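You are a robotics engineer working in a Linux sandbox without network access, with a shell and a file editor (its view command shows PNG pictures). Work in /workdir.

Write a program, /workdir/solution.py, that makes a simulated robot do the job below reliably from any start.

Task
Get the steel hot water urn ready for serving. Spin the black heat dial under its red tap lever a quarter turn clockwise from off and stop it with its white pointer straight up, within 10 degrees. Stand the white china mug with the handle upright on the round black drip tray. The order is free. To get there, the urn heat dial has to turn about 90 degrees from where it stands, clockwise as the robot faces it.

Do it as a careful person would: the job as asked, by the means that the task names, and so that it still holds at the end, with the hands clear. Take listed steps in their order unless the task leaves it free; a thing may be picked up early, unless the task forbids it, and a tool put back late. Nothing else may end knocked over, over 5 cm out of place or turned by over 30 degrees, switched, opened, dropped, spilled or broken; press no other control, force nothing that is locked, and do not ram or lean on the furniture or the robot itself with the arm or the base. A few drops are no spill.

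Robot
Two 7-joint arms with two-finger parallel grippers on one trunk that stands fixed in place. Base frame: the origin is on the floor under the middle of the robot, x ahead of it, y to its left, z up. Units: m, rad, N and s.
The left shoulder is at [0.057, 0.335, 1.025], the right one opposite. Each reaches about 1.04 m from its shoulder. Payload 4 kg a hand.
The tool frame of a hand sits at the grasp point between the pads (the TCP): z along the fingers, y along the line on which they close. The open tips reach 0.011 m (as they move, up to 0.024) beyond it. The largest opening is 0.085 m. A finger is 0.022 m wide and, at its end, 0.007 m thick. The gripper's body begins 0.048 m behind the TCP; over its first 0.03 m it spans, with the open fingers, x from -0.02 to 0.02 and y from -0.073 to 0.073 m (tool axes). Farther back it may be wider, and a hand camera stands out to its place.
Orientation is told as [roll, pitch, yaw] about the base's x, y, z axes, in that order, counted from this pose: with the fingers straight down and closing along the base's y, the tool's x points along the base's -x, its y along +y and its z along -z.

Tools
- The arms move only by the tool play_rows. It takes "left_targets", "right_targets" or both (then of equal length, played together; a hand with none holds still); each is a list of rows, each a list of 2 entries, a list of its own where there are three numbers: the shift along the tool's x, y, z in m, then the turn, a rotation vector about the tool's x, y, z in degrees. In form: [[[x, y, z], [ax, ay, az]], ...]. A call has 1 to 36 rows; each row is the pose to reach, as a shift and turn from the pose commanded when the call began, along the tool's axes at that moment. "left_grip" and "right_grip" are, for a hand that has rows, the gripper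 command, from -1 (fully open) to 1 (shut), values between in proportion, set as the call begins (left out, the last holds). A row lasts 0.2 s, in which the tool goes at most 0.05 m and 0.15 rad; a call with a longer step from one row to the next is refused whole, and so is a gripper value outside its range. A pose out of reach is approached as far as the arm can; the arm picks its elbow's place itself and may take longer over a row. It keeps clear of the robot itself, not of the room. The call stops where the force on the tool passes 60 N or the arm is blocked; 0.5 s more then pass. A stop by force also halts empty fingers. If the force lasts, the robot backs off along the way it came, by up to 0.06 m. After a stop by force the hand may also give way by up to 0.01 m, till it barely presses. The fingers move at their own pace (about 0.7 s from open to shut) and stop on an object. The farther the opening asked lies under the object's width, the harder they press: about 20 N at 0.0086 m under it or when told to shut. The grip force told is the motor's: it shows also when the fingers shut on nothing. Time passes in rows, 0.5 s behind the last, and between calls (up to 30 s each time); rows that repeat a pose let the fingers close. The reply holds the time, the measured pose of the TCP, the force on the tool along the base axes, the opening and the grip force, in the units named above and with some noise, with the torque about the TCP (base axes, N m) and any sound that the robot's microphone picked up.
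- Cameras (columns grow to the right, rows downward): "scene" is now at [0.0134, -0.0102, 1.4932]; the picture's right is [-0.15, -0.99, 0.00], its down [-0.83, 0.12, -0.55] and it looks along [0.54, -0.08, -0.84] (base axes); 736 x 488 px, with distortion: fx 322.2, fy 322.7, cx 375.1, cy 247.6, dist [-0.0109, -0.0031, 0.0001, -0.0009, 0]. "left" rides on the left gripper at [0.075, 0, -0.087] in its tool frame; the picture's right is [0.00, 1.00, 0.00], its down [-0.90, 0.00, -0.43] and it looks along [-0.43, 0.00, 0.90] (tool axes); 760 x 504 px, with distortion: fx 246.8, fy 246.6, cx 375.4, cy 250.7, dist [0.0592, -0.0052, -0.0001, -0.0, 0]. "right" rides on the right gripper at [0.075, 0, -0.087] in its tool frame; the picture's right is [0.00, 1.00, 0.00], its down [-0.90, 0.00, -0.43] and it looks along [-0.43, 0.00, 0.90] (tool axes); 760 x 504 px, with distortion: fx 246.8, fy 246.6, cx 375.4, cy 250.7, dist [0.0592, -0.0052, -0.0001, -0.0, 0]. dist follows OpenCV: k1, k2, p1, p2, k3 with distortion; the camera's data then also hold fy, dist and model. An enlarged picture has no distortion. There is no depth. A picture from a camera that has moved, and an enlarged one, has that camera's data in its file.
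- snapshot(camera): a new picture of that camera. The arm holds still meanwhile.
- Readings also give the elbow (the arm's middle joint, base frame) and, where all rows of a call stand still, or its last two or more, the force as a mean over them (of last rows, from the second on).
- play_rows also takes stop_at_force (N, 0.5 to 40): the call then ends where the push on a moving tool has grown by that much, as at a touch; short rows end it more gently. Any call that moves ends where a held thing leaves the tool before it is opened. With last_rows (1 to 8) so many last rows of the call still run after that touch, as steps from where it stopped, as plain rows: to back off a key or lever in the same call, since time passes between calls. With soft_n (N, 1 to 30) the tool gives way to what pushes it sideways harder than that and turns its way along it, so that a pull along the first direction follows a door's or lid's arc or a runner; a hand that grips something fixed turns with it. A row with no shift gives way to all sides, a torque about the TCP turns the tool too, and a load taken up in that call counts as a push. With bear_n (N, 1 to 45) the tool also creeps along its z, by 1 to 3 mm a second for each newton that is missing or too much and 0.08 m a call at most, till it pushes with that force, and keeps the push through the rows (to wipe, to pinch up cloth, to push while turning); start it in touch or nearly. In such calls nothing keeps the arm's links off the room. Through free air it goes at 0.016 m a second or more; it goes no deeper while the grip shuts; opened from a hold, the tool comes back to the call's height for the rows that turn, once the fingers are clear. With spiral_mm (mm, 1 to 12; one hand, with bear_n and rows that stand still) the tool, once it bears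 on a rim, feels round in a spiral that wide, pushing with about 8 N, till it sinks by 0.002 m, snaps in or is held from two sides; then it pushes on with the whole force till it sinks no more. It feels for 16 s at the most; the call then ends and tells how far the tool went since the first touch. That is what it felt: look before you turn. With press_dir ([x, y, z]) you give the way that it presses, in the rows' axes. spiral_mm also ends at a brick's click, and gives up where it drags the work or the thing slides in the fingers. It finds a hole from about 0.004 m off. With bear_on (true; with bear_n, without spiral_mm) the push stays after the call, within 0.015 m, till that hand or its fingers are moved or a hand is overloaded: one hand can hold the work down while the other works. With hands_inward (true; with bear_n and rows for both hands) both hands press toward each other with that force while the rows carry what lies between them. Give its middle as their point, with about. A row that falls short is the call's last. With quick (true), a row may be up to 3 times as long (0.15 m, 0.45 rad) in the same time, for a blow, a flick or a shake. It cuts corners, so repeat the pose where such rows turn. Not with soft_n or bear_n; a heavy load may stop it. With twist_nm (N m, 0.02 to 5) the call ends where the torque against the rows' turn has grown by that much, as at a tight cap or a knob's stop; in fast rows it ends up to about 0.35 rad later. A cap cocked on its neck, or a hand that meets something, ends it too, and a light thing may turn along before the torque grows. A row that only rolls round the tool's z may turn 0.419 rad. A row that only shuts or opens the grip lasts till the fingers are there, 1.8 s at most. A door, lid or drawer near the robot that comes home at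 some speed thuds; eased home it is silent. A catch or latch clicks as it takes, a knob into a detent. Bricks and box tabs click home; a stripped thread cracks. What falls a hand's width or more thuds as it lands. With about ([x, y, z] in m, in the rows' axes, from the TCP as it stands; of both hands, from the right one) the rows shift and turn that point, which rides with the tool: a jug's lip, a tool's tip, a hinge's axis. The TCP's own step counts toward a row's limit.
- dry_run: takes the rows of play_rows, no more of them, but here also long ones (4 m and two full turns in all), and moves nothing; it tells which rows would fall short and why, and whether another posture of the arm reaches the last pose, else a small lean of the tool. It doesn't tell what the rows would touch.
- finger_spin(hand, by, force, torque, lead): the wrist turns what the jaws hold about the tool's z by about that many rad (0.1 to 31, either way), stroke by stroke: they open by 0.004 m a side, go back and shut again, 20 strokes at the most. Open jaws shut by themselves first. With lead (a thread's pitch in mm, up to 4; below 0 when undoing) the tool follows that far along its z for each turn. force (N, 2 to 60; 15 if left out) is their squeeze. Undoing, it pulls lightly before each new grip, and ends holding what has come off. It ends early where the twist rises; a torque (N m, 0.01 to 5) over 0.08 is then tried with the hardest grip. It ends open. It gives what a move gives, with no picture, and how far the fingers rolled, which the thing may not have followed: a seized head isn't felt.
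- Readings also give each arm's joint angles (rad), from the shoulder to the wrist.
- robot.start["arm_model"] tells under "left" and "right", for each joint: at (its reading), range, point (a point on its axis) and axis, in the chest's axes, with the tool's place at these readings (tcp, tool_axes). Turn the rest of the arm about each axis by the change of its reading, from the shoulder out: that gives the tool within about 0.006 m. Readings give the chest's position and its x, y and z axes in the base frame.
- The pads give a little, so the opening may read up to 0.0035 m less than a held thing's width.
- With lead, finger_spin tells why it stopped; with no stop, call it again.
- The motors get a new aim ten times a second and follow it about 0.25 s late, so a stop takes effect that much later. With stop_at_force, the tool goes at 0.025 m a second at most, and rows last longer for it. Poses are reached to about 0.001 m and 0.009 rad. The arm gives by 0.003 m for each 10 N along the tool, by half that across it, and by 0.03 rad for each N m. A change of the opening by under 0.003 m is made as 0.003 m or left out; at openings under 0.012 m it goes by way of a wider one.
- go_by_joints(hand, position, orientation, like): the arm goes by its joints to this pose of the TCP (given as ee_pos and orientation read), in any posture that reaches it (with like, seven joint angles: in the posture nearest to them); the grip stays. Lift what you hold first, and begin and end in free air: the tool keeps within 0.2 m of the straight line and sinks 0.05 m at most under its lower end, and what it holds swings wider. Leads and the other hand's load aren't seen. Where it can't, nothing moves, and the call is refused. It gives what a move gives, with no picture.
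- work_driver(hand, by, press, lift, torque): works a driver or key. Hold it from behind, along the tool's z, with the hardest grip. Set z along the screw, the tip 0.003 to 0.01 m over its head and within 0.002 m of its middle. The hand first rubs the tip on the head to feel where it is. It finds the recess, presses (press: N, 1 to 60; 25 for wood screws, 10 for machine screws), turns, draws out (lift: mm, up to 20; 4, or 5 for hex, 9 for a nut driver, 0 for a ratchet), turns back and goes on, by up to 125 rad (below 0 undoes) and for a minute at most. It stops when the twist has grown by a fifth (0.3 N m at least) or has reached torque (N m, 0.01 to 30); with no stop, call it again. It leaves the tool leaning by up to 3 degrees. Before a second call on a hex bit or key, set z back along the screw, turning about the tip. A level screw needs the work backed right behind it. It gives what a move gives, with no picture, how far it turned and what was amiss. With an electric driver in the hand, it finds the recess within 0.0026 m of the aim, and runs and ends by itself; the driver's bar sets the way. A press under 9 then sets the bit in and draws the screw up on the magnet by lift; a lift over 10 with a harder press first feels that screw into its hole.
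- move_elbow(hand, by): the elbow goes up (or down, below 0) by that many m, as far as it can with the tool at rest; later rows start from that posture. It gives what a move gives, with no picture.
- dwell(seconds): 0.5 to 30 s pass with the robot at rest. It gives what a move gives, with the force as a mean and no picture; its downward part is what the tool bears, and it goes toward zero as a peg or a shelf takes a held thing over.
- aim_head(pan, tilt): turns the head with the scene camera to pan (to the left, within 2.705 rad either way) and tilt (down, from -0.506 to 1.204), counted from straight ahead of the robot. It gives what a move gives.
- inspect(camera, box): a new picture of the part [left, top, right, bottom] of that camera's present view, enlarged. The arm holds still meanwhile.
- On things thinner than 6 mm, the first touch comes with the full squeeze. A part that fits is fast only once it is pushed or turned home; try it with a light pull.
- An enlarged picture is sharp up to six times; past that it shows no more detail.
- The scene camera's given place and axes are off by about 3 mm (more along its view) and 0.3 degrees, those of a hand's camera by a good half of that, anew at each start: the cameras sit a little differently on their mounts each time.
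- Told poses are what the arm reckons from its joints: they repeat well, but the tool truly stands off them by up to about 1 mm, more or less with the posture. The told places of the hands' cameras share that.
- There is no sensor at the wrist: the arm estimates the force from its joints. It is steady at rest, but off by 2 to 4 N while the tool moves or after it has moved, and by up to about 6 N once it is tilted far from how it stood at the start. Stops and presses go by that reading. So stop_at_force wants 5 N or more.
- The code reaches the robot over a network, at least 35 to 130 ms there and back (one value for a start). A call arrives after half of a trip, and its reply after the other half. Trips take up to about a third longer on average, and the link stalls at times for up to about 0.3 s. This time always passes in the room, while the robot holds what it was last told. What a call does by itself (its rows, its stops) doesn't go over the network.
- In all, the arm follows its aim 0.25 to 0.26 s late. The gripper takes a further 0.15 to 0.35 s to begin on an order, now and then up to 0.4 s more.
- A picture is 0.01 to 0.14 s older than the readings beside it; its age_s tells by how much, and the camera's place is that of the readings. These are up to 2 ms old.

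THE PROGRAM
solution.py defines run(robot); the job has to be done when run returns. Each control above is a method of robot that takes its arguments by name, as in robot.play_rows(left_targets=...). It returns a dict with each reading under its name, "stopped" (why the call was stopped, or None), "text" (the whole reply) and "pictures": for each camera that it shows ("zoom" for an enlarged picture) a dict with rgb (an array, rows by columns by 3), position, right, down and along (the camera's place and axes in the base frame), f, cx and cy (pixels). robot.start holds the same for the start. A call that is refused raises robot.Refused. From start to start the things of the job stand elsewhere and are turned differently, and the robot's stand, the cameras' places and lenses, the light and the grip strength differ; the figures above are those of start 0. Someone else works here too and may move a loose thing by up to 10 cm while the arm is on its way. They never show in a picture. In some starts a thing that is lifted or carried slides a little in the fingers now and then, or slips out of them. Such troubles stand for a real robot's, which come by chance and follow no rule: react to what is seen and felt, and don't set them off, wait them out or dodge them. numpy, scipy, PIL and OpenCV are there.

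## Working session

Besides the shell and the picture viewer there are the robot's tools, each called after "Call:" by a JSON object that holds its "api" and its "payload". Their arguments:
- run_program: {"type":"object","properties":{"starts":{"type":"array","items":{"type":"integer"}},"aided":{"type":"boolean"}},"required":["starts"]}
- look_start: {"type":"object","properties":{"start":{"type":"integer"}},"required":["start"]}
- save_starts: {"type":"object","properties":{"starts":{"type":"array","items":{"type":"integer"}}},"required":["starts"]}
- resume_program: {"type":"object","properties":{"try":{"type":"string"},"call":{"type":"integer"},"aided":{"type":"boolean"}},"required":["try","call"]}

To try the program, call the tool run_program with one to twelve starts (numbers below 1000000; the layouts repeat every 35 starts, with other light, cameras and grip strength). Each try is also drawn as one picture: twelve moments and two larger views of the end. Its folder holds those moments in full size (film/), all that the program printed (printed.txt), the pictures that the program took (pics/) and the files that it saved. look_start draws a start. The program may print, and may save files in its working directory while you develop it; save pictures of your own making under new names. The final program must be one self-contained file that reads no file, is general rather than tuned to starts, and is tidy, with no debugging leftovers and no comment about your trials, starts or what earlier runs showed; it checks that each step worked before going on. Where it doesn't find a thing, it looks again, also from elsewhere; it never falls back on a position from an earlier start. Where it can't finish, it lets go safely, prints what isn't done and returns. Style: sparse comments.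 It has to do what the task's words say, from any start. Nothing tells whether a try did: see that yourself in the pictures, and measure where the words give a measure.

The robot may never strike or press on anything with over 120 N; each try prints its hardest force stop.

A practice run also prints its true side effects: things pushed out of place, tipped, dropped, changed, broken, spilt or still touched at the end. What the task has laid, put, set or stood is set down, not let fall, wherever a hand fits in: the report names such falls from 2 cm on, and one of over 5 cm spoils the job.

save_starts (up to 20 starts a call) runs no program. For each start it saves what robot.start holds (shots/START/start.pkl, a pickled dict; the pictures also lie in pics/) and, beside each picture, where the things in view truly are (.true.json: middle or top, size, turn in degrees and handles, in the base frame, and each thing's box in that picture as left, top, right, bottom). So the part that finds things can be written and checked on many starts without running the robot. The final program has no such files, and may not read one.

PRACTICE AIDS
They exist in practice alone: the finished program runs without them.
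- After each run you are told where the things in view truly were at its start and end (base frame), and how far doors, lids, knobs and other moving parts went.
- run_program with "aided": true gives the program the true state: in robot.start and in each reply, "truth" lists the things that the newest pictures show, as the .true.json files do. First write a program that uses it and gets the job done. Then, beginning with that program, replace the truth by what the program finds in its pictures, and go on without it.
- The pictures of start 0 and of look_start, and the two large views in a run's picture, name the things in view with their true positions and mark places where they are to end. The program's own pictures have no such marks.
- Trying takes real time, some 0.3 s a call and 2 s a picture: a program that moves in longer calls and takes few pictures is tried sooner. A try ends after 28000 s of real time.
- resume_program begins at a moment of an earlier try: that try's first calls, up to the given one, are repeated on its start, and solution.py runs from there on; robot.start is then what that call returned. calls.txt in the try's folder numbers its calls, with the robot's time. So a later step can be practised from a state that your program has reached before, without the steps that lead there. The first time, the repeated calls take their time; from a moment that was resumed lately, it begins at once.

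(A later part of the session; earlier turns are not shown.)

```bash
cd /workdir && cat src/a_head.py src/b_see.py
```

```text
"""Set the urn's heat dial with its pointer straight up, then stand the mug on the drip tray."""
from collections import namedtuple
from itertools import islice, product

import cv2
import numpy as np
from scipy import ndimage, optimize
from scipy.spatial.transform import Rotation

UP = np.array([0.0, 0.0, 1.0])
FLAT = np.array([1.0, 1.0, 0.0])
TOOL_DOWN = np.diag([-1.0, 1.0, -1.0])
DEG = np.pi / 180
HANDS = ("right", "left")

# Shapes of the things. Places on the urn are (out, left, up) from the middle of its foot.
KNOB = np.array([0.146, 0.0, 0.058])
LEVER = np.array([0.179, 0.0, 0.199])
LID_RADIUS, LID_HEIGHT, FOOT_RADIUS = 0.1385, 0.334, 0.135
KNOB_WIDTH, KNOB_DEPTH, POINTER_OUT, POINTER_ARM = 0.030, 0.0125, 0.0045, 0.0088
TRAY_RADIUS, TRAY_FOOT, TRAY_HEIGHT = 0.0535, 0.049, 0.0185
MUG_RADIUS, RIM_RADIUS, MUG_HEIGHT, HANDLE_REACH = 0.0405, 0.0384, 0.095, 0.078
# The middle line of the handle: distance from the mug's axis, depth under the rim.
HANDLE_BOW = [(0.048, 0.012), (0.054, 0.013), (0.059, 0.015), (0.064, 0.019), (0.068, 0.025), (0.071, 0.032),
              (0.071, 0.042), (0.067, 0.055), (0.057, 0.068)]
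# Upright cylinders that enclose the urn: out, left, radius, bottom, top.
URN_PARTS = np.array([
    [0.0, 0.0, 0.133, 0.0, 0.33], [0.0, 0.0, 0.14, 0.32, 0.365], [0.0, 0.0, 0.03, 0.36, 0.40],
    [0.0, 0.15, 0.045, 0.26, 0.32], [0.0, -0.15, 0.045, 0.26, 0.32], [0.12, 0.0, 0.036, 0.24, 0.31],
    [0.179, 0.0, 0.0075, 0.124, 0.145], [0.179, 0.0, 0.0125, 0.143, 0.175], [0.179, 0.0, 0.009, 0.175, 0.226],
    [0.16, 0.0, 0.012, 0.148, 0.172], [0.135, 0.0, 0.02, 0.14, 0.18]])
MAST = [-0.05, 0.0, 0.05, 0.0, 1.6]

# How well a shape has to match in the head's picture, in a hand's, and where its place is known.
HEAD_RIM, HEAD_TRAY, HAND_RIM, HAND_TRAY, KNOWN_RIM = 0.75, 0.35, 0.6, 0.55, 0.36

FULL_OPEN = 0.085
HAND_CAMERA = np.array([0.075, 0.0, -0.087])
STILL = [[0.0, 0.0, 0.0], [0.0, 0.0, 0.0]]


class Trouble(Exception):
    """A step did not work out."""


# ---------------------------------------------------------------- geometry

def norm(v):
    return float(np.linalg.norm(v))


def unit(v):
    return np.asarray(v, float) / norm(v)


def wrap(angle):
    return (angle + np.pi) % (2 * np.pi) - np.pi


def azimuth(v):
    return float(np.arctan2(v[1], v[0]))


def heading(yaw):
    yaw = np.asarray(yaw, float)
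    return np.stack([np.cos(yaw), np.sin(yaw), np.zeros_like(yaw)], -1)


def spin(vector):
    return cv2.Rodrigues(np.asarray(vector, float))[0]


def turn_of(matrix):
    return Rotation.from_matrix(matrix).as_rotvec()


def facing(yaw, pitch):
    """Tool axes with the fingers along yaw, pitched down, and the camera on top."""
    z = heading(yaw) * np.cos(pitch) - UP * np.sin(pitch)
    x = heading(yaw) * np.sin(pitch) + UP * np.cos(pitch)
    return np.column_stack([x, np.cross(z, x), z])


def between(start, goal, step=0.04, angle=0.08):
    """Evenly spaced poses after start, up to goal."""
    shift, turn = goal[0] - start[0], turn_of(goal[1] @ start[1].T)
    count = int(max(1, np.ceil(norm(shift) / step), np.ceil(norm(turn) / angle)))
    return [(start[0] + shift * s, spin(turn * s) @ start[1]) for s in np.arange(1, count + 1) / count]


def raised(pose, height):
    return pose[0] + UP * height, pose[1]


class Urn(namedtuple("Urn", "foot yaw")):
    """The middle of the urn's foot, and the direction in which the dial's axis runs into it."""

    @property
    def axes(self):
        return np.array([-heading(self.yaw), heading(self.yaw + np.pi / 2), UP])

    def at(self, local):
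        return self.foot + np.asarray(local) @ self.axes

    def clear_of(self, middles, radius):
        return np.linalg.norm((middles - self.foot)[..., :2], axis=-1) > 0.12 + radius


# The middle of the mug's rim, and the direction of its handle (None if unseen).
Mug = namedtuple("Mug", "rim handle")
# Where the dial's pointer was seen from, along which ray, and its angle clockwise from straight up.
Pointer = namedtuple("Pointer", "eye ray angle")
DialGrip = namedtuple("DialGrip", "hand lean pitch roll sweep asides")
MugGrip = namedtuple("MugGrip", "hand yaw tilt side")


# ---------------------------------------------------------------- seeing

class Picture:
    def __init__(self, data):
        self.rgb = np.array(data["rgb"], np.float32)
        self.position = np.array(data["position"], float)
        self.axes = np.array([data["right"], data["down"], data["along"]], float)
        self.focal = np.array([data["f"], data.get("fy", data["f"])], float)
        self.centre = np.array([data["cx"], data["cy"]], float)
        self.dist = np.array(data.get("dist", np.zeros(5)), float)
        self.hidden = np.zeros(self.rgb.shape[:2], np.uint8)

    def project(self, points):
        local = (points - self.position) @ self.axes.T
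        depth = np.maximum(local[..., 2], 1e-4)
        x, y = local[..., 0] / depth, local[..., 1] / depth
        k1, k2, p1, p2, k3 = self.dist
        r2 = np.minimum(x * x + y * y, 4)
        gain = 1 + r2 * (k1 + r2 * (k2 + r2 * k3)) + 2 * (p1 * np.clip(y, -2, 2) + p2 * np.clip(x, -2, 2))
        return np.stack([x * gain + p2 * r2, y * gain + p1 * r2], -1) * self.focal + self.centre

    def ray(self, pixel):
        flat = ((np.asarray(pixel, float) - self.centre) / self.focal).reshape(1, 1, 2)
        return unit(np.r_[cv2.undistortPoints(flat, np.eye(3), self.dist).ravel(), 1] @ self.axes)

    def at_level(self, point, level):
        """The point at that height which shows in the same pixel."""
        line = point - self.position
        return self.position + line * (level - self.position[2]) / line[2]

    def colours(self, near, blur):
        """Red, green and blue, blurred over that many metres at the point; NaN where hidden."""
        rgb = cv2.GaussianBlur(self.rgb, (0, 0), max(0.5, blur * self.focal[0] / norm(near - self.position)))
        rgb[self.hidden > 0] = np.nan
        return rgb

    def sample(self, image, points):
        """The image's values where the points (rows by columns by 3) show; NaN outside it."""
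        pixels = np.clip(self.project(points), -9, 9999).astype(np.float32)
        return cv2.remap(image, pixels, None, cv2.INTER_LINEAR, borderValue=(np.nan,) * 4)

    def hide(self, points):
        pixels = np.clip(self.project(points), -9999, 9999).astype(np.int32)
        cv2.fillConvexPoly(self.hidden, cv2.convexHull(pixels), 1)

    def hide_hand(self, pose, opening):
        half, tip = opening / 2, tip_reach(opening)
        pad = [(0.013, half - 0.002, tip + 0.002), (0.013, half + 0.009, tip + 0.002),
               (0.013, half - 0.002, tip - 0.04), (0.013, half + 0.015, tip - 0.035)]
        links = [(0.02, half, tip - 0.04), (0.02, half + 0.013, tip - 0.037), (0.02, 0.003, -0.07),
                 (0.009, half + 0.032, tip - 0.048), (0.009, 0.069, tip - 0.087)]
        palm = [(0.016, 0, -0.052), (0.016, 0.03, -0.052), (0.038, 0, -0.085), (0.038, 0.03, -0.085)]
        for part, side in product((pad, links, palm), (1, -1)):
            corners = np.vstack([np.array(part) * [face, side, 1] for face in (1, -1)])
            self.hide(pose[0] + corners @ pose[1].T)

    def hide_mug(self, rim):
        self.hide(np.vstack([rim + ring(MUG_RADIUS + 0.003, 24), rim - UP * MUG_HEIGHT + ring(MUG_RADIUS, 24)]))


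def ring(radius, count):
    return radius * heading(np.arange(count) * 2 * np.pi / count)


def contrast(bright, dark, full):
    """How much the first values exceed the second, from -1 to 1, with 1 at the ratio 1 + full."""
    return np.clip(np.log((bright + 10) / (dark + 10)) / np.log(1 + full), -1, 1)


def warmth(rgb):
    return (rgb[..., 0] - rgb[..., 2]) / (rgb[..., 0] + rgb[..., 2] + 20)


def support(votes, least):
    """The mean of the votes that were cast; if under that share of them were, the rest of it counts as 0."""
    cast = np.isfinite(votes)
    return np.where(cast, votes, 0).sum(-1) / np.maximum(cast.sum(-1), least * votes.shape[-1])


def climb(score, start, steps, halvings=3):
    """A pattern search for the highest score; steps holds one row for each way to move."""
    moves = np.array(list(product((0, -1, 1), repeat=len(steps)))) @ np.array(steps)
    for scale in 0.5 ** np.arange(halvings + 1):
        for _ in range(6):
            values = score(start + moves * scale)
            best = int(np.argmax(values))
            start = start + moves[best] * scale
            if best == 0:
                break
    return start, float(values[best])


def peaks(score, near, radius, step, count):
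    """The best places, some way apart, on a level grid round a point."""
    line = np.arange(-int(radius / step), int(radius / step) + 1) * step
    shifts = np.stack(np.meshgrid(line, line, [0.0]), -1).reshape(-1, 3)
    places = near + shifts[np.linalg.norm(shifts, axis=1) <= radius]
    values = np.concatenate([score(places[k:k + 2000]) for k in range(0, len(places), 2000)])
    for _ in range(count):
        best = places[np.argmax(values)]
        values[np.linalg.norm(places - best, axis=1) < 0.015] = -np.inf
        yield best


def red_spots(picture):
    """The pixels in the middle of the red patches, the strongest first."""
    red, green, blue = np.moveaxis(cv2.GaussianBlur(picture.rgb, (0, 0), 0.8), -1, 0)
    redness = np.minimum(red - green, red - 2 * green + blue)
    labels, count = ndimage.label((redness > 0.22 * red + 8) & (blue < 0.7 * red))
    index = np.arange(1, count + 1)
    strongest = np.argsort(-ndimage.sum(redness, labels, index))[:4]
    return [np.array(ndimage.center_of_mass(labels == index[k])[::-1]) for k in strongest]


def urn_behind(picture, lever):
    """The urn whose tap lever lies on this ray, and how well its lid, label and gauge match."""
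    rgb = picture.colours(picture.position + lever, 0.001)
    light, white = rgb.mean(-1), rgb.min(-1)
    label = [(0.131 * np.cos(a), 0.131 * np.sin(a), z) for a in (-0.3, -0.2, 0.2, 0.3) for z in (0.045, 0.07)]
    beside = [(0.131 * np.cos(a), 0.131 * np.sin(a), z) for a in (-0.6, -0.5, 0.5, 0.6) for z in (0.045, 0.07)]
    gauge = [(0.143, 0.012 * np.cos(a), 0.276 + 0.012 * np.sin(a)) for a in np.arange(8) * np.pi / 4]

    def places(guesses, local):
        distance, yaw = guesses[:, :1, None], guesses[:, 1:2]
        out, left, up = (np.asarray(local) - LEVER).T[..., None]
        return picture.position + lever * distance - out * heading(yaw) + left * heading(yaw + np.pi / 2) + up * UP

    def score(guesses, count=48, gap=0.008):
        def read(image, local):
            return picture.sample(image, places(guesses, local))
        lid, around = (read(light, ring(LID_RADIUS + k * gap, count) + UP * LID_HEIGHT) for k in (-1, 1))
        dark = read(light, label)
        return (0.6 * support(contrast(around, lid, 1.5), 0.7) + 0.2 * support(contrast(read(light, beside), dark, 1), 1)
                + 0.2 * support(contrast(read(white, gauge), dark, 1.5), 1))

    guesses = np.array(list(product(np.geomspace(0.4, 1.6, 100), azimuth(lever) + np.arange(-70, 71, 2) * DEG)))
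    guess, value = climb(score, guesses[np.argmax(score(guesses))], [(0.006, 0), (0, DEG)])
    return Urn(places(guess[None], [(0, 0, 0)])[0, 0], guess[1]), value


def fitted_urn(picture, urn, lever):
    """The urn fitted to the outlines of its black lid and foot; None if its lever then misses the ray."""
    light = picture.colours(urn.foot, 0.0012).mean(-1)
    front = heading(azimuth(picture.position - urn.foot) + np.linspace(-1.3, 1.3, 60))

    def outline(feet):
        lid, around = (picture.sample(light, feet[:, None] + ring(LID_RADIUS + k, 120) + UP * LID_HEIGHT)
                       for k in (-0.002, 0.002))
        band, table = (picture.sample(light, feet[:, None] + front * (FOOT_RADIUS + k)) for k in (-0.0025, 0.0025))
        return support(contrast(around, lid, 3), 0.7) + support(contrast(table, band, 3), 0.7)

    line = urn.foot + UP * LID_HEIGHT - picture.position
    starts = [climb(outline, urn.foot + line * k, [*(0.002 * picture.axes[:2]), 0.006 * line]) for k in (-0.02, 0, 0.02)]
    foot = max(starts, key=lambda pair: pair[1])[0]
    ray = picture.position + lever * (norm(urn.at(LEVER) - picture.position) + np.linspace(-0.05, 0.05, 101)[:, None])
    miss = np.hypot(np.linalg.norm((ray - foot)[:, :2], axis=1) - LEVER[0], ray[:, 2] - foot[2] - LEVER[2])
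    return Urn(foot, azimuth(foot - ray[np.argmin(miss)])) if miss.min() < 0.012 else None


def find_urn(picture):
    for spot in red_spots(picture):
        lever = picture.ray(spot)
        urn, value = urn_behind(picture, lever)
        urn = fitted_urn(picture, urn, lever) if value > 0.6 else None
        if urn is not None:
            return urn
    return None


def pointing(urn, angle):
    return POINTER_ARM * (UP * np.cos(angle) - urn.axes[1] * np.sin(angle))


def find_pointer(picture, urn, knob, radius, least):
    """The white bar on the face of a knob that is within the radius of the given place, or None."""
    face = knob + urn.axes[0] * POINTER_OUT
    white = picture.colours(face, 0.0003).min(-1)

    def read(guesses, along, across):
        right, up, angle = guesses.T[..., None]
        right = right + POINTER_ARM * np.sin(angle) + along * np.sin(angle) + across * np.cos(angle)
        up = up + POINTER_ARM * np.cos(angle) + along * np.cos(angle) - across * np.sin(angle)
        return picture.sample(white, face - right[..., None] * urn.axes[1] + up[..., None] * UP)

    def shape(guesses):
        along = np.linspace(-0.004, 0.004, 7)
        bar = read(guesses, along, 0)
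        sides = np.max([read(guesses, along, across) for across in (-0.004, -0.0027, 0.0027, 0.004)], 0)
        ends = read(guesses, np.array([-0.007, 0.007]), 0)
        plain = read(guesses, *np.array(list(product(np.linspace(-0.007, -0.016, 6), np.linspace(-0.007, 0.007, 7)))).T)
        parts = (contrast(bar, sides, 1).mean(1), contrast(bar[:, [0, -1]], ends, 1).mean(1),
                 contrast(bar.min(1), plain.max(1), 0.8), bar.min(1) / (bar.max(1) + 1))
        return np.nan_to_num(np.prod(np.maximum(parts, 0), 0)) ** 0.5

    def edges(guesses):
        along, across = np.linspace(-0.0045, 0.0045, 13), np.array([-0.0005, 0, 0.0005])
        steps = [read(guesses, along, k * 0.0008) - read(guesses, along, k * 0.0017) for k in (-1, 1)]
        steps += [read(guesses, k * 0.0046, across) - read(guesses, k * 0.006, across) for k in (-1, 1)]
        return support(np.hstack(steps), 1)

    line = np.arange(-radius, radius + 1e-6, 0.001)
    grids = [np.array(list(product(line, line, [angle]))) for angle in np.arange(-130, 46, 10) * DEG]
    guess = max((grid[np.argmax(shape(grid))] for grid in grids), key=lambda best: shape(best[None])[0])
    way = np.array([np.sin(guess[2]), np.cos(guess[2]), 0])
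    turn = np.array([-POINTER_ARM * way[1], POINTER_ARM * way[0], 1]) * 3 * DEG
    guess, _ = climb(edges, guess, [way * 0.0005, np.cross(way, UP) * 0.0003, turn])
    right, up, angle = guess
    middle = face + pointing(urn, angle) - right * urn.axes[1] + up * UP
    return Pointer(picture.position, unit(middle - picture.position), angle) if shape(guess[None])[0] > least else None


def knob_from(first, second, urn):
    """The middle of the knob, from its pointer as seen from two places; None if they disagree."""
    lengths = np.linalg.lstsq(np.column_stack([first.ray, -second.ray]), second.eye - first.eye, rcond=None)[0]
    ends = first.eye + first.ray * lengths[0], second.eye + second.ray * lengths[1]
    knob = np.mean(ends, 0) - pointing(urn, (first.angle + second.angle) / 2) - urn.axes[0] * POINTER_OUT
    agree = norm(ends[0] - ends[1]) < 0.003 and abs(first.angle - second.angle) < 8 * DEG
    return knob if agree and norm(knob - urn.at(KNOB)) < 0.04 else None


def find_rim(picture, urn, near, radius, least):
    """The middle of the mug's rim, a thin white ring of the right size with no wood inside it, or None."""
    rgb = picture.colours(near, 0.0007)
    white, bare = rgb.min(-1), np.clip((0.3 - warmth(rgb)) / 0.1, 0, 1)

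    def score(middles, count=72, gap=0.0042, full=0.4):
        inner, mid, outer = (middles[:, None] + ring(RIM_RADIUS + k * gap, count) for k in (-1, 0, 1))
        top = picture.sample(white, mid)
        ridge = contrast(top, picture.sample(white, inner), full) + contrast(top, picture.sample(white, outer), full)
        return support(ridge / 2 * picture.sample(bare, inner), 0.5) * urn.clear_of(middles, MUG_RADIUS)

    found = []
    for place in peaks(lambda middles: score(middles, 32, 0.0055), near, radius, 0.003, 5):
        steps = [(0.001, 0, 0), (0, 0.001, 0), 0.02 * (picture.position - place)]
        place, value = climb(score, place, steps, 1)
        found.append((climb(lambda middles: score(middles, gap=0.003, full=3), place, np.divide(steps, 2))[0], value))
    rim, value = max(found, key=lambda pair: pair[1])
    return rim if value > least else None


def find_handle(picture, rim):
    """The direction of the mug's handle, a pale bow that stands out from the mug's outline, or None."""
    rgb = picture.colours(rim, 0.001)
    white, pale = rgb.min(-1), np.clip((0.3 - warmth(rgb)) / 0.1, 0, 1)
    yaws = np.arange(0, 360, 3) * DEG
    reach, drop = np.array(HANDLE_BOW).T[..., None]
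    bow = rim + heading(yaws)[:, None] * reach - UP * drop
    along = np.gradient(bow, axis=1)
    across = np.cross(bow - picture.position, along)
    across *= 0.011 / np.linalg.norm(across, axis=-1, keepdims=True)
    sides = np.fmax(picture.sample(white, bow + across), picture.sample(white, bow - across))
    values = support(contrast(picture.sample(white, bow), sides, 1) * picture.sample(pale, bow), 0.4)
    values = ndimage.uniform_filter1d(values, 3, mode="wrap")
    return yaws[np.argmax(values)] if values.max() > 0.28 else None


def find_tray(picture, urn, near, radius, least):
    """The middle of the tray's top, a dark and colourless disc of the right size on the wood, or None."""
    rgb = picture.colours(near, 0.001)
    wood = np.maximum(rgb[..., 0] - rgb[..., 2], 0)
    bar_width = int(0.008 * picture.focal[0] / norm(near - picture.position)) | 1
    red = ndimage.grey_opening(np.nan_to_num(rgb[..., 0]), bar_width)

    def score(middles, count=72, gap=0.003):
        ways = ring(1, count)
        line = picture.position - middles[:, None] - ways * TRAY_RADIUS
        foot_shows = (line * ways).sum(-1) * TRAY_HEIGHT > line[..., 2] * (TRAY_RADIUS - TRAY_FOOT)
        edge = middles[:, None] + np.where(foot_shows[..., None], ways * TRAY_FOOT - UP * TRAY_HEIGHT, ways * TRAY_RADIUS)
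        inner, outer = edge - ways * gap, edge + ways * gap
        votes = np.minimum(contrast(picture.sample(wood, outer), picture.sample(wood, inner), 2.5),
                           contrast(picture.sample(red, outer), picture.sample(red, inner), 1.5))
        return support(votes, 0.45) * urn.clear_of(middles, TRAY_RADIUS)

    found = [climb(score, place, [(0.002, 0, 0), (0, 0.002, 0)])
             for place in peaks(lambda middles: score(middles, 32, 0.005), near, radius, 0.005, 3)]
    tray, value = max(found, key=lambda pair: pair[1])
    tray = climb(lambda middles: score(middles, gap=0.0018), tray, [(0.001, 0, 0), (0, 0.001, 0)], 1)[0]
    return tray if value > least else None
```

```bash
cd /workdir && cat src/c_arm.py src/d_body.py
```

```text
# ---------------------------------------------------------------- arms and clearance

def tip_reach(opening):
    return 0.024 - 0.013 * (opening / FULL_OPEN) ** 2.5


def hand_balls(opening, tips=True):
    """Balls (x, y, z, radius) in the tool frame that outline the hand."""
    half, tip = opening / 2, tip_reach(opening)
    balls = [(0, 0, z, 0.04) for z in (-0.105, -0.13)] + [(0, 0, z, 0.047) for z in (-0.17, -0.215, -0.26, -0.31)]
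    balls += [(0.081, 0, -0.098, 0.015), (0.086, 0, -0.082, 0.001), (0.064, 0, -0.092, 0.001)]
    for s in (-1, 1):
        balls += [(0, s * 0.02, -0.068, 0.02), (0.062, s * 0.024, -0.15, 0.027)]
        balls += [(x, s * 0.0125, z, 0.001) for x, z in ((0.086, -0.082), (0.097, -0.104), (0.064, -0.092))]
        balls += [(-0.052, s * 0.018, z, 0.001) for z in (-0.087, -0.105, -0.125)]
        for x in (-0.008, 0.008):
            balls += [(x, s * 0.059, tip - 0.089, 0.008), (x, s * (half + 0.025), tip - 0.052, 0.008),
                      (x, s * (half + 0.012), tip - 0.036, 0.008)]
            if tips:
                balls += [(x, s * (half + 0.0035), tip - back, 0.004) for back in (0.004, 0.018)]
    return np.array(balls)


def placed(balls, pose):
    return np.c_[balls[:, :3] @ pose[1].T + pose[0], balls[:, 3]]


def gap_to(balls, floor, cylinders):
    """The least distance from the balls to a level floor and to upright cylinders."""
    aside = np.hypot(balls[:, :1] - cylinders[:, 0], balls[:, 1:2] - cylinders[:, 1]) - cylinders[:, 2]
    above = np.maximum(cylinders[:, 3] - balls[:, 2:3], balls[:, 2:3] - cylinders[:, 4])
    apart = np.hypot(np.maximum(aside, 0), np.maximum(above, 0)) + np.minimum(np.maximum(aside, above), 0)
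    return float((np.minimum(apart.min(1), balls[:, 2] - floor) - balls[:, 3]).min())


class Arm:
    """The kinematics of one arm, in the base frame."""

    def __init__(self, start, hand):
        model, chest = start["arm_model"][hand], np.array(start["chest axes"]).T
        origin = np.array(start["chest position"])
        self.zero = np.array(model["at"])
        self.low, self.high = np.array(model["range"]).T
        self.points = np.array(model["point"]) @ chest.T + origin
        self.axes = np.array([unit(axis) for axis in model["axis"]]) @ chest.T
        self.tool = chest @ model["tcp"] + origin, chest @ np.array(model["tool_axes"]).T
        self.shoulder = self.points[1]
        self.outward = np.sign(self.shoulder[1])
        self.hand_length = norm(self.tool[0] - self.points[5])
        self.reach = norm(self.points[3] - self.points[1]) + norm(self.points[5] - self.points[3])

    def chain(self, joints):
        turn, shift, points, axes = np.eye(3), np.zeros(3), [], []
        for point, axis, angle in zip(self.points, self.axes, joints - self.zero):
            points.append(turn @ point + shift)
            axes.append(turn @ axis)
            turn = turn @ spin(axis * angle)
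            shift = points[-1] - turn @ point
        return (turn @ self.tool[0] + shift, turn @ self.tool[1]), np.array(points), np.array(axes)

    def balls(self, joints, opening, tips=True):
        pose, points, _ = self.chain(joints)
        links = np.vstack([np.linspace(points[1], points[3], 8), np.linspace(points[3], points[5], 6)])
        return np.vstack([np.c_[links, np.full(len(links), 0.05)], placed(hand_balls(opening, tips), pose)])

    def solve(self, pose, joints):
        """Joint angles near the given ones that reach the pose, or None."""
        joints = np.array(joints, float)
        for _ in range(40):
            (position, axes), points, joint_axes = self.chain(joints)
            error = np.r_[pose[0] - position, 0.3 * cv2.Rodrigues(pose[1] @ axes.T)[0].ravel()]
            if norm(error) < 3e-4:
                return joints
            jacobian = np.vstack([np.cross(joint_axes, position - points).T, 0.3 * joint_axes.T])
            step = jacobian.T @ np.linalg.solve(jacobian @ jacobian.T + 1e-4 * np.eye(6), error)
            joints = np.clip(joints + step * min(1, 0.4 / np.abs(step).max()), self.low + 0.05, self.high - 0.05)
        return None

    def slack(self, joints):
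        return float(np.minimum(joints - self.low, self.high - joints).min())

    def posture(self, pose):
        """An elbow-up posture that reaches the pose, or None."""
        wrist = pose[0] - pose[1][:, 2] * self.hand_length - self.shoulder
        if norm(wrist) > self.reach:
            return None
        swing = azimuth(wrist) * self.axes[0][2]
        found = [self.solve(pose, [swing, 0.9, 0, 1.6, 0, bend, 0]) for bend in (0.8, -1.0)]
        found = [q for q in found if q is not None and abs(q[2]) < 1.0]
        return min(found, key=lambda q: abs(q[4]) + abs(q[2]) + 0.3 * abs(q[6]), default=None)

    def tucked(self, direction, roll=0.0):
        """The hand drawn in close to the shoulder, fingers down."""
        return np.array([direction * self.axes[0][2], -0.05, 0, 1.95, 0, 1.24, roll])

# ---------------------------------------------------------------- moving the robot

class Body:
    """Moves and looks, with what is known of the table's things."""

    def __init__(self, robot):
        self.robot, self.now = robot, dict(robot.start)
        self.arms = {hand: Arm(robot.start, hand) for hand in HANDS}
        self.head = Picture(robot.start["pictures"]["scene"])
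        self.skew = np.eye(3)
        self.urn = self.tray = self.mug = None
        self.out = set()

    def call(self, tool, **arguments):
        try:
            self.now.update(getattr(self.robot, tool)(**arguments))
        except self.robot.Refused as refusal:
            raise Trouble(f"{tool} was refused: {refusal}") from None

    def pose(self, hand):
        turn = Rotation.from_euler("xyz", self.now[hand + "_orientation"]).as_matrix()
        return np.array(self.now[hand + "_ee_pos"]), turn @ TOOL_DOWN

    def joints(self, hand):
        return np.array(self.now[hand + "_joint angles"])

    def opening(self, hand):
        return self.now[hand + "_width"]

    def force(self, hand):
        return np.array(self.now[hand + "_ft_force"])

    def place_knob(self, knob):
        """Shifts the urn to where a hand saw its knob, and corrects the head's aim by the difference."""
        guess, eye = self.urn.at(KNOB), self.head.position
        self.urn = self.urn._replace(foot=self.urn.foot + knob - guess)
        self.skew = spin(np.cross(unit(guess - eye), unit(knob - eye))) @ self.skew

    def standing(self, picture, rim):
        """The rim, moved along its ray to the height of a mug on the tray, or else on the table."""
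        high, low = (picture.at_level(rim, self.urn.foot[2] + MUG_HEIGHT + base) for base in (TRAY_HEIGHT, 0))
        return high if self.tray is not None and norm((high - self.tray)[:2]) < TRAY_RADIUS else low

    def obstacles(self, mug=True):
        base = self.urn.foot[2]
        middles = self.urn.at(URN_PARTS[:, :3] * FLAT)[:, :2]
        parts = [MAST, *np.c_[middles, URN_PARTS[:, 2], URN_PARTS[:, 3:] + base]]
        if self.tray is not None:
            parts.append([*self.tray[:2], TRAY_RADIUS, base, base + TRAY_HEIGHT])
        if mug and self.mug is not None:
            rim, handle = self.mug
            if handle is None:
                parts.append([*rim[:2], HANDLE_REACH, base, rim[2]])
            else:
                parts += [[*rim[:2], MUG_RADIUS, base, rim[2]], [*(rim + 0.06 * heading(handle))[:2], 0.02, base, rim[2]]]
        return np.array(parts)

    def clearance(self, hand, joints, opening=FULL_OPEN, mug=True, tips=True):
        balls = self.arms[hand].balls(joints, opening, tips)
        other = HANDS[1 - HANDS.index(hand)]
        far = self.arms[other].balls(self.joints(other), FULL_OPEN)
        far = np.vstack([far, [[*(self.arms[other].shoulder - UP * down), 0.05] for down in (0.07, 0.14, 0.21)]])
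        apart = np.linalg.norm(balls[:, None, :3] - far[:, :3], axis=2) - balls[:, 3:] - far[:, 3]
        return min(gap_to(balls, self.urn.foot[2], self.obstacles(mug)), apart.min() - 0.02)

    def follow(self, hand, joints, poses, slack=0.3, gap=0.01, **shape):
        """The posture in which the arm ends after these poses, or None if one is awkward or too tight."""
        arm = self.arms[hand]
        for pose in poses:
            joints = None if joints is None else arm.solve(pose, joints)
            if joints is None or arm.slack(joints) < slack or self.clearance(hand, joints, **shape) < gap:
                return None
        return joints

    def play(self, hand, rows, opening=None, **options):
        if opening is not None:
            options[hand + "_grip"] = float(np.clip(1 - 2 * opening / FULL_OPEN, -1, 1))
        self.call("play_rows", **{hand + "_targets": rows}, **options)
        return self.now["stopped"]

    def grip(self, hand, opening):
        self.play(hand, [STILL] * 6, opening)

    def trace(self, hand, poses, **options):
        """Runs through the poses and settles; gives the reason if the robot stopped early."""
        poses = poses + poses[-1:] * 2
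        for first in range(0, len(poses), 36):
            position, axes = self.pose(hand)
            rows = [[(axes.T @ (p - position)).tolist(), (turn_of(axes.T @ a) / DEG).tolist()]
                    for p, a in poses[first:first + 36]]
            if self.play(hand, rows, **options):
                return self.now["stopped"]
        return None

    def off(self, hand, goal):
        position, axes = self.pose(hand)
        return max(norm(goal[0] - position), 0.15 * norm(turn_of(axes.T @ goal[1])))

    def move(self, hand, goal, step=0.03, within=0.003, **options):
        """A straight move through free air."""
        for _ in range(3):
            stopped = self.trace(hand, between(self.pose(hand), goal, step), **options)
            if stopped:
                raise Trouble(f"the {hand} hand was stopped: {stopped}")
            if self.off(hand, goal) < within:
                return
        if self.off(hand, goal) > 0.006:
            raise Trouble(f"the {hand} hand does not reach its goal")

    def feel(self, hand, goal, force, step=0.003):
        """A slow straight move that ends at a touch; tells whether there was one."""
        return bool(self.trace(hand, between(self.pose(hand), goal, step), stop_at_force=force))

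    def swing(self, hand, joints):
        pose = self.arms[hand].chain(joints)[0]
        angles = Rotation.from_matrix(pose[1] @ TOOL_DOWN).as_euler("xyz")
        self.call("go_by_joints", hand=hand, position=pose[0].tolist(), orientation=angles.tolist(), like=joints.tolist())
        if self.now["stopped"] or self.off(hand, pose) > 0.02:
            raise Trouble(f"the {hand} arm did not get to its posture: {self.now['stopped']}")

    def tuck_for(self, hand, joints):
        """The drawn-in posture from which the arm gets to and from these joint angles most freely."""
        arm = self.arms[hand]
        direction = azimuth(arm.chain(joints)[1][5] - arm.shoulder)
        options = [arm.tucked(arm.outward * np.clip(arm.outward * direction + aside, -0.7, 1.4))
                   for aside in (0, -0.3, 0.3, -0.6, 0.6)]
        gaps = [min(self.clearance(hand, q) for q in np.linspace(tuck, joints, 16)) for tuck in options]
        best = int(np.argmax(np.minimum(gaps, 0.035)))
        return options[best], gaps[best]

    def route(self, hand, pose):
        """The postures by which the parked arm gets to the pose, or None."""
        joints = self.arms[hand].posture(pose)
        tuck, gap = (None, 0) if joints is None else self.tuck_for(hand, joints)
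        return (tuck, joints) if gap > 0.02 else None

    def reach_out(self, hand, pose):
        """From the side of the trunk, round at short radius, then out to the pose."""
        tuck, joints = self.route(hand, pose)
        self.swing(hand, tuck)
        self.out.add(hand)
        self.swing(hand, joints)

    def park(self, hand):
        """Draws the hand in, then swings it to the side of the trunk, out of the head's view."""
        arm = self.arms[hand]
        if hand in self.out:
            self.swing(hand, self.tuck_for(hand, self.joints(hand))[0])
            self.out.remove(hand)
        position, axes = self.pose(hand)
        away = (position - arm.shoulder) * FLAT
        if norm(away) > 0.32:
            inside = arm.shoulder * FLAT + 0.3 * unit(away) + UP * max(position[2], arm.shoulder[2])
            self.trace(hand, between((position, axes), (inside, axes)))
        side = arm.tucked(1.4 * arm.outward, np.copysign(1.5, self.joints(hand)[6]))
        if self.off(hand, arm.chain(side)[0]) > 0.02:
            self.swing(hand, side)

    def park_both(self):
        for hand in HANDS:
            self.park(hand)

    def develop(self, camera, name):
        picture = Picture(self.now["pictures"][name])
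        if camera == "scene":
            picture.axes = picture.axes @ self.skew.T
        return picture

    def picture(self, camera):
        self.call("snapshot", camera=camera)
        picture = self.develop(camera, camera)
        if camera == "scene":
            self.head = picture
        else:
            picture.hide_hand(self.pose(camera), self.opening(camera))
        return picture

    def view(self, camera):
        """The camera as it stands now, without a new picture."""
        if camera == "scene":
            return self.head
        hand = Picture(self.robot.start["pictures"][camera])
        start = Rotation.from_euler("xyz", self.robot.start[camera + "_orientation"]).as_matrix() @ TOOL_DOWN
        position, axes = self.pose(camera)
        hand.position, hand.axes = position + axes @ HAND_CAMERA, hand.axes @ start @ axes.T
        return hand

    def close_up(self, camera, point, radius):
        """An enlarged picture of a ball round the point."""
        view = self.view(camera)
        pixels = view.project(point + radius * np.vstack([view.axes, -view.axes]))
        size = np.array(view.rgb.shape[1::-1])
        low = np.clip(np.nanmin(pixels, 0), 0, size - 40)
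        high = np.clip(np.nanmax(pixels, 0), low + 40, size)
        self.call("inspect", camera=camera, box=[int(v) for v in (*low, *high)])
        return self.develop(camera, "zoom")

    def aim(self, pan, tilt):
        self.call("aim_head", pan=float(np.clip(pan, -2.6, 2.6)), tilt=float(np.clip(tilt, -0.4, 1.2)))
        return self.picture("scene")

    def look_at(self, point):
        line = point - self.head.position
        return self.aim(azimuth(line), np.arctan2(-line[2], norm(line[:2])))


# ---------------------------------------------------------------- looking over the table

def locate_urn(body):
    """Looks round for the urn. A place refined from close by is kept unless the urn has moved."""
    urn = find_urn(body.picture("scene"))
    for tilt, pan in product((0.8, 0.4), (0, -0.6, 0.6, -1.2, 1.2, -1.9, 1.9)):
        urn = urn or find_urn(body.aim(pan, tilt))
    if urn is None:
        raise Trouble("the urn is nowhere to be seen")
    urn = find_urn(body.look_at(urn.at(LEVER))) or urn
    if body.urn is None or norm(urn.foot - body.urn.foot) > 0.03:
        body.urn = urn


def note_things(body, picture, least_rim, least_tray):
    """Notes the mug and the tray, where the picture shows them; tells whether both are known now."""
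    urn = body.urn
    rim = find_rim(picture, urn, urn.foot + UP * MUG_HEIGHT, 0.55, least_rim) if body.mug is None else None
    if rim is not None:
        picture.hide_mug(rim)
    elif body.mug is not None:
        picture.hide_mug(body.mug.rim)
    if body.tray is None:
        body.tray = find_tray(picture, urn, urn.foot + UP * TRAY_HEIGHT, 0.55, least_tray)
    if rim is not None:
        body.mug = Mug(body.standing(picture, rim), find_handle(picture, rim))
    return body.mug is not None and body.tray is not None


def locate_things(body):
    """Looks for the mug and the tray round the urn: with the head, then from above with the hands."""
    body.mug = body.tray = None
    for out, left in ((0.15, 0.15), (0.15, -0.15), (0.35, 0), (0, 0.35), (0, -0.35)):
        place = body.urn.at([out, left, 0.03])
        body.look_at(place)
        if note_things(body, body.close_up("scene", place, 0.33), HEAD_RIM, HEAD_TRAY):
            picture = body.close_up("scene", body.mug.rim - UP * 0.04, 0.13)
            rim = find_rim(picture, body.urn, body.mug.rim, 0.02, HEAD_RIM)
            if rim is not None:
                picture.hide_mug(rim)
                body.mug = Mug(body.standing(picture, rim), find_handle(picture, rim))
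            return
    for (out, left), hand in product(((0.22, 0.28), (0.22, -0.28), (0.35, 0)), HANDS):
        place = body.urn.at([out, left, 0.3])
        view = place, facing(azimuth(place - body.arms[hand].shoulder), 55 * DEG)
        if body.route(hand, view):
            body.reach_out(hand, view)
            known = note_things(body, body.picture(hand), HAND_RIM, HAND_TRAY)
            body.park(hand)
            if known:
                return


def survey(body):
    body.park_both()
    locate_urn(body)
    locate_things(body)
```

```bash
cd /workdir && cat src/e_job.py
```

```text
# ---------------------------------------------------------------- the dial

class DialJob:
    GOAL = "the heat dial's pointer stands straight up"
    ATTEMPTS, OPENING = 3, KNOB_WIDTH + 0.014

    def __init__(self, body):
        self.body = body
        self.knob = self.angle = self.engaged = self.free_force = None

    def pose(self, grip, roll=0.0, back=0.0):
        """The hand on the knob, rolled clockwise about the dial's axis and drawn back along its fingers."""
        inward = heading(self.body.urn.yaw)
        axes = spin(inward * (grip.roll + roll)) @ facing(self.body.urn.yaw - grip.lean, grip.pitch)
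        x, y, z = np.abs(inward @ axes)
        deepest = tip_reach(KNOB_WIDTH) * z + 0.011 * x + 0.019 * y
        return self.knob - axes[:, 2] * ((deepest - KNOB_DEPTH) / z + back), axes

    def stand_off(self, grip, aside):
        position, axes = self.pose(grip, grip.sweep / 2, 0.07)
        return position + UP * 0.012 + self.body.urn.axes[1] * aside, axes

    def with_views(self, grip):
        """The grip with places side by side from which its arm can look at the dial, or None."""
        body, hand = self.body, grip.hand
        for asides in ((0.03, -0.03, 0.0), (0.06, 0.0, 0.03), (-0.06, 0.0, -0.03), (0.075, 0.025, 0.05)):
            way = [self.stand_off(grip, aside) for aside in asides] + [self.pose(grip, back=0.035)]
            if body.follow(hand, body.arms[hand].posture(way[0]), way, 0.2, 0.005) is not None:
                if hand in body.out or body.route(hand, way[0]):
                    return grip._replace(asides=asides)
        return None

    def plan(self, hands):
        """The squarest grip that an arm can roll through a stroke clear of tap, tray and mug."""
        body, ranked, gaps = self.body, [], {}
        balls, things = hand_balls(self.OPENING, tips=False), body.obstacles()
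        for lean, pitch, roll in product((0, 5, -5, 9, -9, 13, -13), range(14, 33, 3), range(-44, 45, 4)):
            pose = self.pose(DialGrip(None, lean * DEG, pitch * DEG, roll * DEG, 0, None))
            gaps[lean, pitch, roll] = gap_to(placed(balls, pose), body.urn.foot[2] + TRAY_HEIGHT, things)
        for (lean, pitch, roll), sweep in product(gaps, (24, 16)):
            gap = min(gaps.get((lean, pitch, roll + part), 0) for part in range(0, sweep + 1, 4))
            if gap > 0.007:
                cost = 0.6 * abs(lean) + 0.05 * abs(roll + sweep / 2) - 0.4 * sweep - 1000 * min(gap, 0.015)
                ranked.append((cost, *np.radians([lean, pitch, roll, sweep])))
        for slack in (0.4, 0.25, 0.12):
            for (_, *angles), hand in product(sorted(ranked), hands):
                grip = DialGrip(hand, *angles, None)
                way = [self.pose(grip, part * grip.sweep) for part in (1, 0.5, 0)]
                joints = body.arms[hand].posture(way[0])
                if body.follow(hand, joints, way, slack, 0.005, opening=self.OPENING, tips=False) is not None:
                    grip = self.with_views(grip)
                    if grip:
                        return grip
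        raise Trouble("no arm gets at the dial")

    def locate(self, grip):
        """Finds the knob and its pointer in pictures from two places or more."""
        body, hand, earlier = self.body, grip.hand, []
        for aside in grip.asides:
            view = self.stand_off(grip, aside)
            if body.off(hand, view) > 0.01:
                body.move(hand, view)
            pointer = find_pointer(body.close_up(hand, self.knob, 0.06), body.urn, self.knob, 0.025, 0.85)
            if pointer is None:
                continue
            for other in earlier:
                knob = knob_from(other, pointer, body.urn)
                if knob is not None:
                    self.knob, self.angle = knob, (other.angle + pointer.angle) / 2
                    body.place_knob(knob)
                    return
            earlier.append(pointer)
        raise Trouble("the dial's pointer is not to be seen")

    def read(self, hand):
        """The pointer's angle, clockwise from straight up, or None if it is not seen."""
        pointer = find_pointer(self.body.close_up(hand, self.knob, 0.035), self.body.urn, self.knob, 0.007, 0.6)
        self.angle = None if pointer is None else pointer.angle
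        return self.angle

    def enter(self, grip, roll):
        """Slides the open fingers over the knob, and backs off a little if their tips meet the urn."""
        body, hand = self.body, grip.hand
        body.move(hand, self.pose(grip, roll, 0.035), within=0.0015, opening=self.OPENING)
        self.engaged, self.free_force = grip, body.force(hand)
        goal = self.pose(grip, roll)
        if body.feel(hand, goal, 8, step=0.004):
            short = (goal[0] - body.pose(hand)[0]) @ goal[1][:, 2]
            if short > 0.005:
                raise Trouble("the fingers met something before the knob")
            self.knob = self.knob - goal[1][:, 2] * (max(short, 0) + 0.002)
            body.move(hand, self.pose(grip, roll))

    def take(self, hand):
        """Shuts on the knob, and gives way until the hand no longer pushes the urn."""
        body = self.body
        body.grip(hand, KNOB_WIDTH - 0.008)
        if abs(body.opening(hand) - KNOB_WIDTH) > 0.0055:
            raise Trouble("the fingers missed the knob")
        for _ in range(3):
            push = body.force(hand) - self.free_force
            if norm(push) < 6:
                break
            shift = unit(push) * min(0.00018 * norm(push), 0.0025)
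            self.knob = self.knob + shift
            body.play(hand, [[(body.pose(hand)[1].T @ shift).tolist(), STILL[1]]] * 4)

    def stroke(self, grip, turn):
        body, hand = self.body, grip.hand
        roll = 0.0 if turn > 0 else grip.sweep
        if self.engaged is None:
            self.enter(grip, roll)
        else:
            body.trace(hand, between(body.pose(hand), self.pose(grip, roll), angle=0.05))
        self.take(hand)
        position, axes = body.pose(hand)
        about = axes.T @ heading(body.urn.yaw) * turn / DEG
        count = int(abs(turn) / 0.05) + 1
        rows = [[STILL[0], (about * min(k / count, 1)).tolist()] for k in range(1, count + 4)]
        body.play(hand, rows, about=(axes.T @ (self.knob - position)).tolist())
        body.grip(hand, self.OPENING)

    def let_go(self):
        body, grip = self.body, self.engaged
        if grip is not None:
            if body.opening(grip.hand) < self.OPENING - 0.005:
                body.grip(grip.hand, self.OPENING)
            position, axes = body.pose(grip.hand)
            body.move(grip.hand, (position - axes[:, 2] * 0.035, axes), step=0.015)
            self.engaged = None
            body.move(grip.hand, self.stand_off(grip, grip.asides[-1]))

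    def run(self):
        body = self.body
        survey(body)
        self.knob = body.urn.at(KNOB)
        grip = self.plan(HANDS)
        hand = grip.hand
        body.reach_out(hand, self.stand_off(grip, grip.asides[0]))
        self.locate(grip)
        grip = self.plan([hand])
        for _ in range(12):
            if abs(self.angle) > 3 * DEG:
                self.stroke(grip, -self.angle / np.ceil(abs(self.angle) / grip.sweep - 0.03))
                if self.read(hand) is not None and abs(self.angle) > 3 * DEG:
                    continue
            self.let_go()
            if self.read(hand) is None:
                self.locate(grip)
            if abs(self.angle) < 4 * DEG:
                return
        raise Trouble("the dial does not follow the fingers")


# ---------------------------------------------------------------- the mug

class MugJob:
    GOAL = "the mug stands on the drip tray"
    ATTEMPTS, OPENING, FLOAT = 6, 0.042, 0.017

    def __init__(self, body):
        self.body, self.hand, self.holding = body, None, False
        self.tried, self.fresh_grips = [], 2

    def axes(self, grip):
        return facing(grip.yaw, np.pi / 2 - grip.tilt)

    def pose(self, grip, rim):
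        """The hand with the mug's wall between its fingers, one of them inside."""
        axes = self.axes(grip)
        wall = rim + axes[:, 1] * grip.side * RIM_RADIUS
        return wall - UP * 0.023 * np.cos(grip.tilt) - axes[:, 2] * 0.009, axes

    def hover(self, grip, rim):
        """The hand above the mug, with its camera looking down into it."""
        axes = self.axes(grip)
        return rim + UP * 0.11 - heading(grip.yaw) * 0.1 * grip.tilt, axes

    def goal(self):
        return self.body.tray + UP * MUG_HEIGHT

    def carry_way(self, start, goal, offset):
        """Poses from start to goal that keep the mug's rim (at offset in the tool frame) away from the urn."""
        foot, way = self.body.urn.foot, []
        least = min(0.235, *(norm((pose[0] + pose[1] @ offset - foot)[:2]) for pose in (start, goal)))
        for position, axes in between(start, goal, 0.02):
            away = (position + axes @ offset - foot) * FLAT
            way.append((position + unit(away) * max(0, least - norm(away)), axes))
        return way

    def landing(self, hand, joints, start, offset, slack):
        """The pose over the tray that the arm reaches with the least fuss, or None."""
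        body, shoulder = self.body, self.body.arms[hand].shoulder
        rim = start[0] + start[1] @ offset
        radial = wrap(azimuth(self.goal() - shoulder) - azimuth(start[1][:, 0] + start[1][:, 2]))
        for turn in sorted(radial + np.arange(-90, 91, 15) * DEG, key=lambda t: abs(t - radial) + 0.5 * abs(t)):
            axes = spin(UP * turn) @ start[1]
            goal = self.goal() - axes @ offset, axes
            if body.arms[hand].posture(goal) is None:
                continue
            way = self.carry_way(raised(start, self.goal()[2] - rim[2]), goal, offset)[::2] + [goal, raised(goal, 0.09)]
            if body.follow(hand, joints, way, slack, 0.012, opening=self.OPENING, mug=False) is not None:
                return goal
        return None

    def plan(self, hands, from_here=False):
        """A pinch of the rim, away from the handle, with which one arm gets the mug to the tray."""
        body, ranked = self.body, []
        rim, handle = body.mug
        for hand, turn, tilt, side in product(hands, range(-90, 91, 15), (5, 15, 25, 35), (1, -1)):
            grip = MugGrip(hand, azimuth(rim - body.arms[hand].shoulder) + turn * DEG, tilt * DEG, side)
            spot = azimuth(self.axes(grip)[:, 1] * side)
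            apart = np.pi if handle is None else abs(wrap(spot - handle))
            if apart > 60 * DEG:
                again = sum(abs(wrap(spot - earlier)) < 40 * DEG for earlier in self.tried)
                ranked.append((abs(turn) + 1.5 * abs(tilt - 15) + 0.5 * max(0, 110 - apart / DEG) + 100 * again, grip))
        for slack in (0.6, 0.4, 0.2):
            for _, grip in sorted(ranked):
                hand, arm, pose = grip.hand, body.arms[grip.hand], self.pose(grip, rim)
                joints = arm.posture(pose)
                if joints is None or arm.slack(joints) < slack:
                    continue
                if from_here:
                    joints, way = body.joints(hand), between(body.pose(hand), self.hover(grip, rim), 0.05, 0.2)
                else:
                    joints, way = arm.posture(self.hover(grip, rim)), [self.hover(grip, rim)]
                joints = body.follow(hand, joints, way + [raised(pose, 0.05), pose], min(slack, 0.3), 0.012,
                                     opening=self.OPENING, mug=False)
                if joints is not None and self.landing(hand, joints, pose, pose[1].T @ (rim - pose[0]), slack):
                    if from_here or body.route(hand, self.hover(grip, rim)):
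                        return grip
        raise Trouble("no arm gets the mug to the tray")

    def look(self, radius):
        """A picture from the hand, and the mug's rim in it if that is within the radius of where it was."""
        body = self.body
        picture = body.picture(self.hand)
        rim = find_rim(picture, body.urn, body.mug.rim, radius, HAND_RIM if radius > 0.03 else KNOWN_RIM)
        picture.hide_mug(body.mug.rim if rim is None else rim)
        return picture, rim

    def track_tray(self, picture):
        """Refines the tray's place from close by, and follows it if it was moved."""
        body = self.body
        tray = find_tray(picture, body.urn, body.tray, 0.14, HAND_TRAY)
        close = tray is not None and norm((tray - picture.position)[:2]) < 0.15
        if tray is None:
            picture = body.close_up("scene", body.tray, 0.2)
            picture.hide_hand(body.pose(self.hand), body.opening(self.hand))
            picture.hide_mug(body.mug.rim)
            tray = find_tray(picture, body.urn, body.tray, 0.14, HAND_TRAY)
        if close or (tray is not None and norm(tray - body.tray) > 0.02):
            body.tray = tray

    def home_in(self, grip):
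        """Hovers over the mug until it is seen where it was expected."""
        body, hand = self.body, grip.hand
        for _ in range(5):
            picture, rim = self.look(0.14)
            if rim is None:
                raise Trouble("the hand's camera does not see the mug")
            handle, rim = find_handle(picture, rim), body.standing(picture, rim)
            moved = norm((rim - body.mug.rim)[:2]) > 0.025
            body.mug = Mug(rim, body.mug.handle if handle is None and not moved else handle)
            self.tried = [] if moved else self.tried
            self.track_tray(picture)
            grip = self.plan([hand], from_here=True)
            if not moved:
                return grip
            body.move(hand, self.hover(grip, rim))
        raise Trouble("the mug does not stay put")

    def still_there(self):
        body = self.body
        picture, rim = self.look(0.025)
        if rim is None or norm((rim - body.mug.rim)[:2]) > 0.008:
            return False
        body.mug = body.mug._replace(rim=picture.at_level(rim, body.mug.rim[2]))
        return True

    def pick(self, grip):
        body, hand = self.body, grip.hand
        for _ in range(4):
            grip = self.home_in(grip)
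            above = raised(self.pose(grip, body.mug.rim), 0.06)
            if norm(turn_of(above[1].T @ body.pose(hand)[1])) > 0.3:
                body.move(hand, self.hover(grip, body.mug.rim))
            body.move(hand, above, within=0.002, opening=self.OPENING)
            if self.still_there():
                pose = self.pose(grip, body.mug.rim)
                body.feel(hand, pose, 7, step=0.005)
                if body.off(hand, pose) < 0.005 and self.still_there():
                    body.grip(hand, 0)
                    self.holding = True
                    if self.held():
                        return
            self.tried.append(azimuth(above[1][:, 1] * grip.side))
            self.release()
            body.move(hand, self.hover(grip, body.mug.rim), opening=FULL_OPEN)
        raise Trouble("the fingers do not get hold of the mug")

    def held(self):
        return self.holding and 0.0012 < self.body.opening(self.hand) < 0.016

    def watch(self):
        """Yields, from one picture after another, the rim's place in the tool frame and how far it has sunk."""
        body, hand, error = self.body, self.hand, None
        position, axes = body.pose(hand)
        offset = first = axes.T @ (body.mug.rim - position)
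        while self.held():
            position, axes = body.pose(hand)
            body.mug = body.mug._replace(rim=position + axes @ offset)
            picture, rim = self.look(0.02)
            if error is None:
                # The mug still stands at its known height, which tells the camera's error in depth.
                error = 0.0 if rim is None else rim[2] - body.mug.rim[2]
            if rim is not None:
                body.mug = body.mug._replace(rim=picture.at_level(rim, rim[2] - error))
                offset = axes.T @ (body.mug.rim - position)
            self.track_tray(picture)
            yield offset, (axes @ (first - offset))[2]
        raise Trouble("the mug slipped out of the fingers")

    def carry(self):
        """Takes the mug in short stages, low over the table, to the tray and sets it down."""
        body, hand = self.body, self.hand
        for offset, sunk in islice(self.watch(), 16):
            here, rim = body.pose(hand), body.mug.rim
            distance = norm((rim - body.tray)[:2])
            if sunk > 0.011 and distance > 0.115 and self.fresh_grips:
                self.fresh_grips -= 1
                raise Trouble("the mug slid in the fingers and needs a fresh grip")
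            goal = self.landing(hand, body.joints(hand), here, offset, 0.2)
            if goal is None:
                raise Trouble("the arm does not reach the tray with the mug")
            if distance < 0.005 and self.lower(raised(goal, -0.01 - max(sunk, 0))):
                return
            halt = max((stage for stage in (0.125, 0.055) if distance > stage + 0.025), default=-1)
            height = self.FLOAT - (TRAY_HEIGHT if halt > 0.1 else 0)
            lift = self.goal()[2] + height - rim[2]
            way = between(body.pose(hand), raised(here, lift), 0.006)
            if lift < 0.008:
                way += [pose for pose in self.carry_way(way[-1], raised(goal, height), offset)
                        if norm((pose[0] + pose[1] @ offset - body.tray)[:2]) > halt]
            body.trace(hand, way)
        raise Trouble("the mug does not get to the tray")

    def lower(self, lowest):
        """Lowers the mug until it bears twice at the same height; tells whether it met something."""
        body, hand, height = self.body, self.hand, np.inf
        for force in (5, 6, 8, 10):
            if not body.feel(hand, lowest, force, step=0.0018):
                return False
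            before, height = height, body.pose(hand)[0][2]
            if not self.held() or before - height < 0.002:
                break
        return True

    def release(self):
        """Opens the fingers and draws them straight up out of the mug."""
        body, hand = self.body, self.hand
        if body.opening(hand) < self.OPENING - 0.005:
            body.grip(hand, self.OPENING)
        self.holding = False
        position, axes = body.pose(hand)
        lift = body.urn.foot[2] + TRAY_HEIGHT + MUG_HEIGHT + 0.06 - position[2]
        if lift > 0.005:
            body.move(hand, raised((position, axes), lift), step=0.015, within=0.006)

    def on_tray(self):
        """Looks the table over with the hands parked, and tells whether the mug stands on the tray."""
        body = self.body
        survey(body)
        if body.mug is None or body.tray is None:
            raise Trouble(f"the {'mug' if body.mug is None else 'tray'} is nowhere to be seen")
        return norm(body.mug.rim - self.goal()) < 0.014

    def run(self):
        body = self.body
        if self.on_tray():
            return
        grip = self.plan(HANDS)
        self.hand = grip.hand
        body.reach_out(grip.hand, self.hover(grip, body.mug.rim))
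        if body.opening(grip.hand) < FULL_OPEN - 0.005:
            body.grip(grip.hand, FULL_OPEN)
        self.pick(grip)
        self.carry()
        self.release()
        if not self.on_tray():
            raise Trouble("the mug did not end in the middle of the tray")

    def let_go(self):
        body, hand = self.body, self.hand
        if hand in body.out:
            if self.held():
                self.lower(raised(body.pose(hand), -0.05))
            self.release()


# ---------------------------------------------------------------- the whole job

def see_through(job):
    """Runs the job, letting go and starting afresh after trouble; tells whether it got done."""
    for _ in range(job.ATTEMPTS):
        try:
            job.run()
            return True
        except Trouble as trouble:
            print(f"Trouble: {trouble}")
        job.let_go()
        job.body.park_both()
    return False


def run(robot):
    body, done = Body(robot), []
    jobs = DialJob(body), MugJob(body)
    try:
        for job in jobs:
            if see_through(job):
                done.append(job)
    except Trouble as trouble:
        print(f"Stopping, since the hand does not get clear: {trouble}")
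    for job in jobs:
        print(f"{'Done' if job in done else 'NOT done'}: {job.GOAL}")
```

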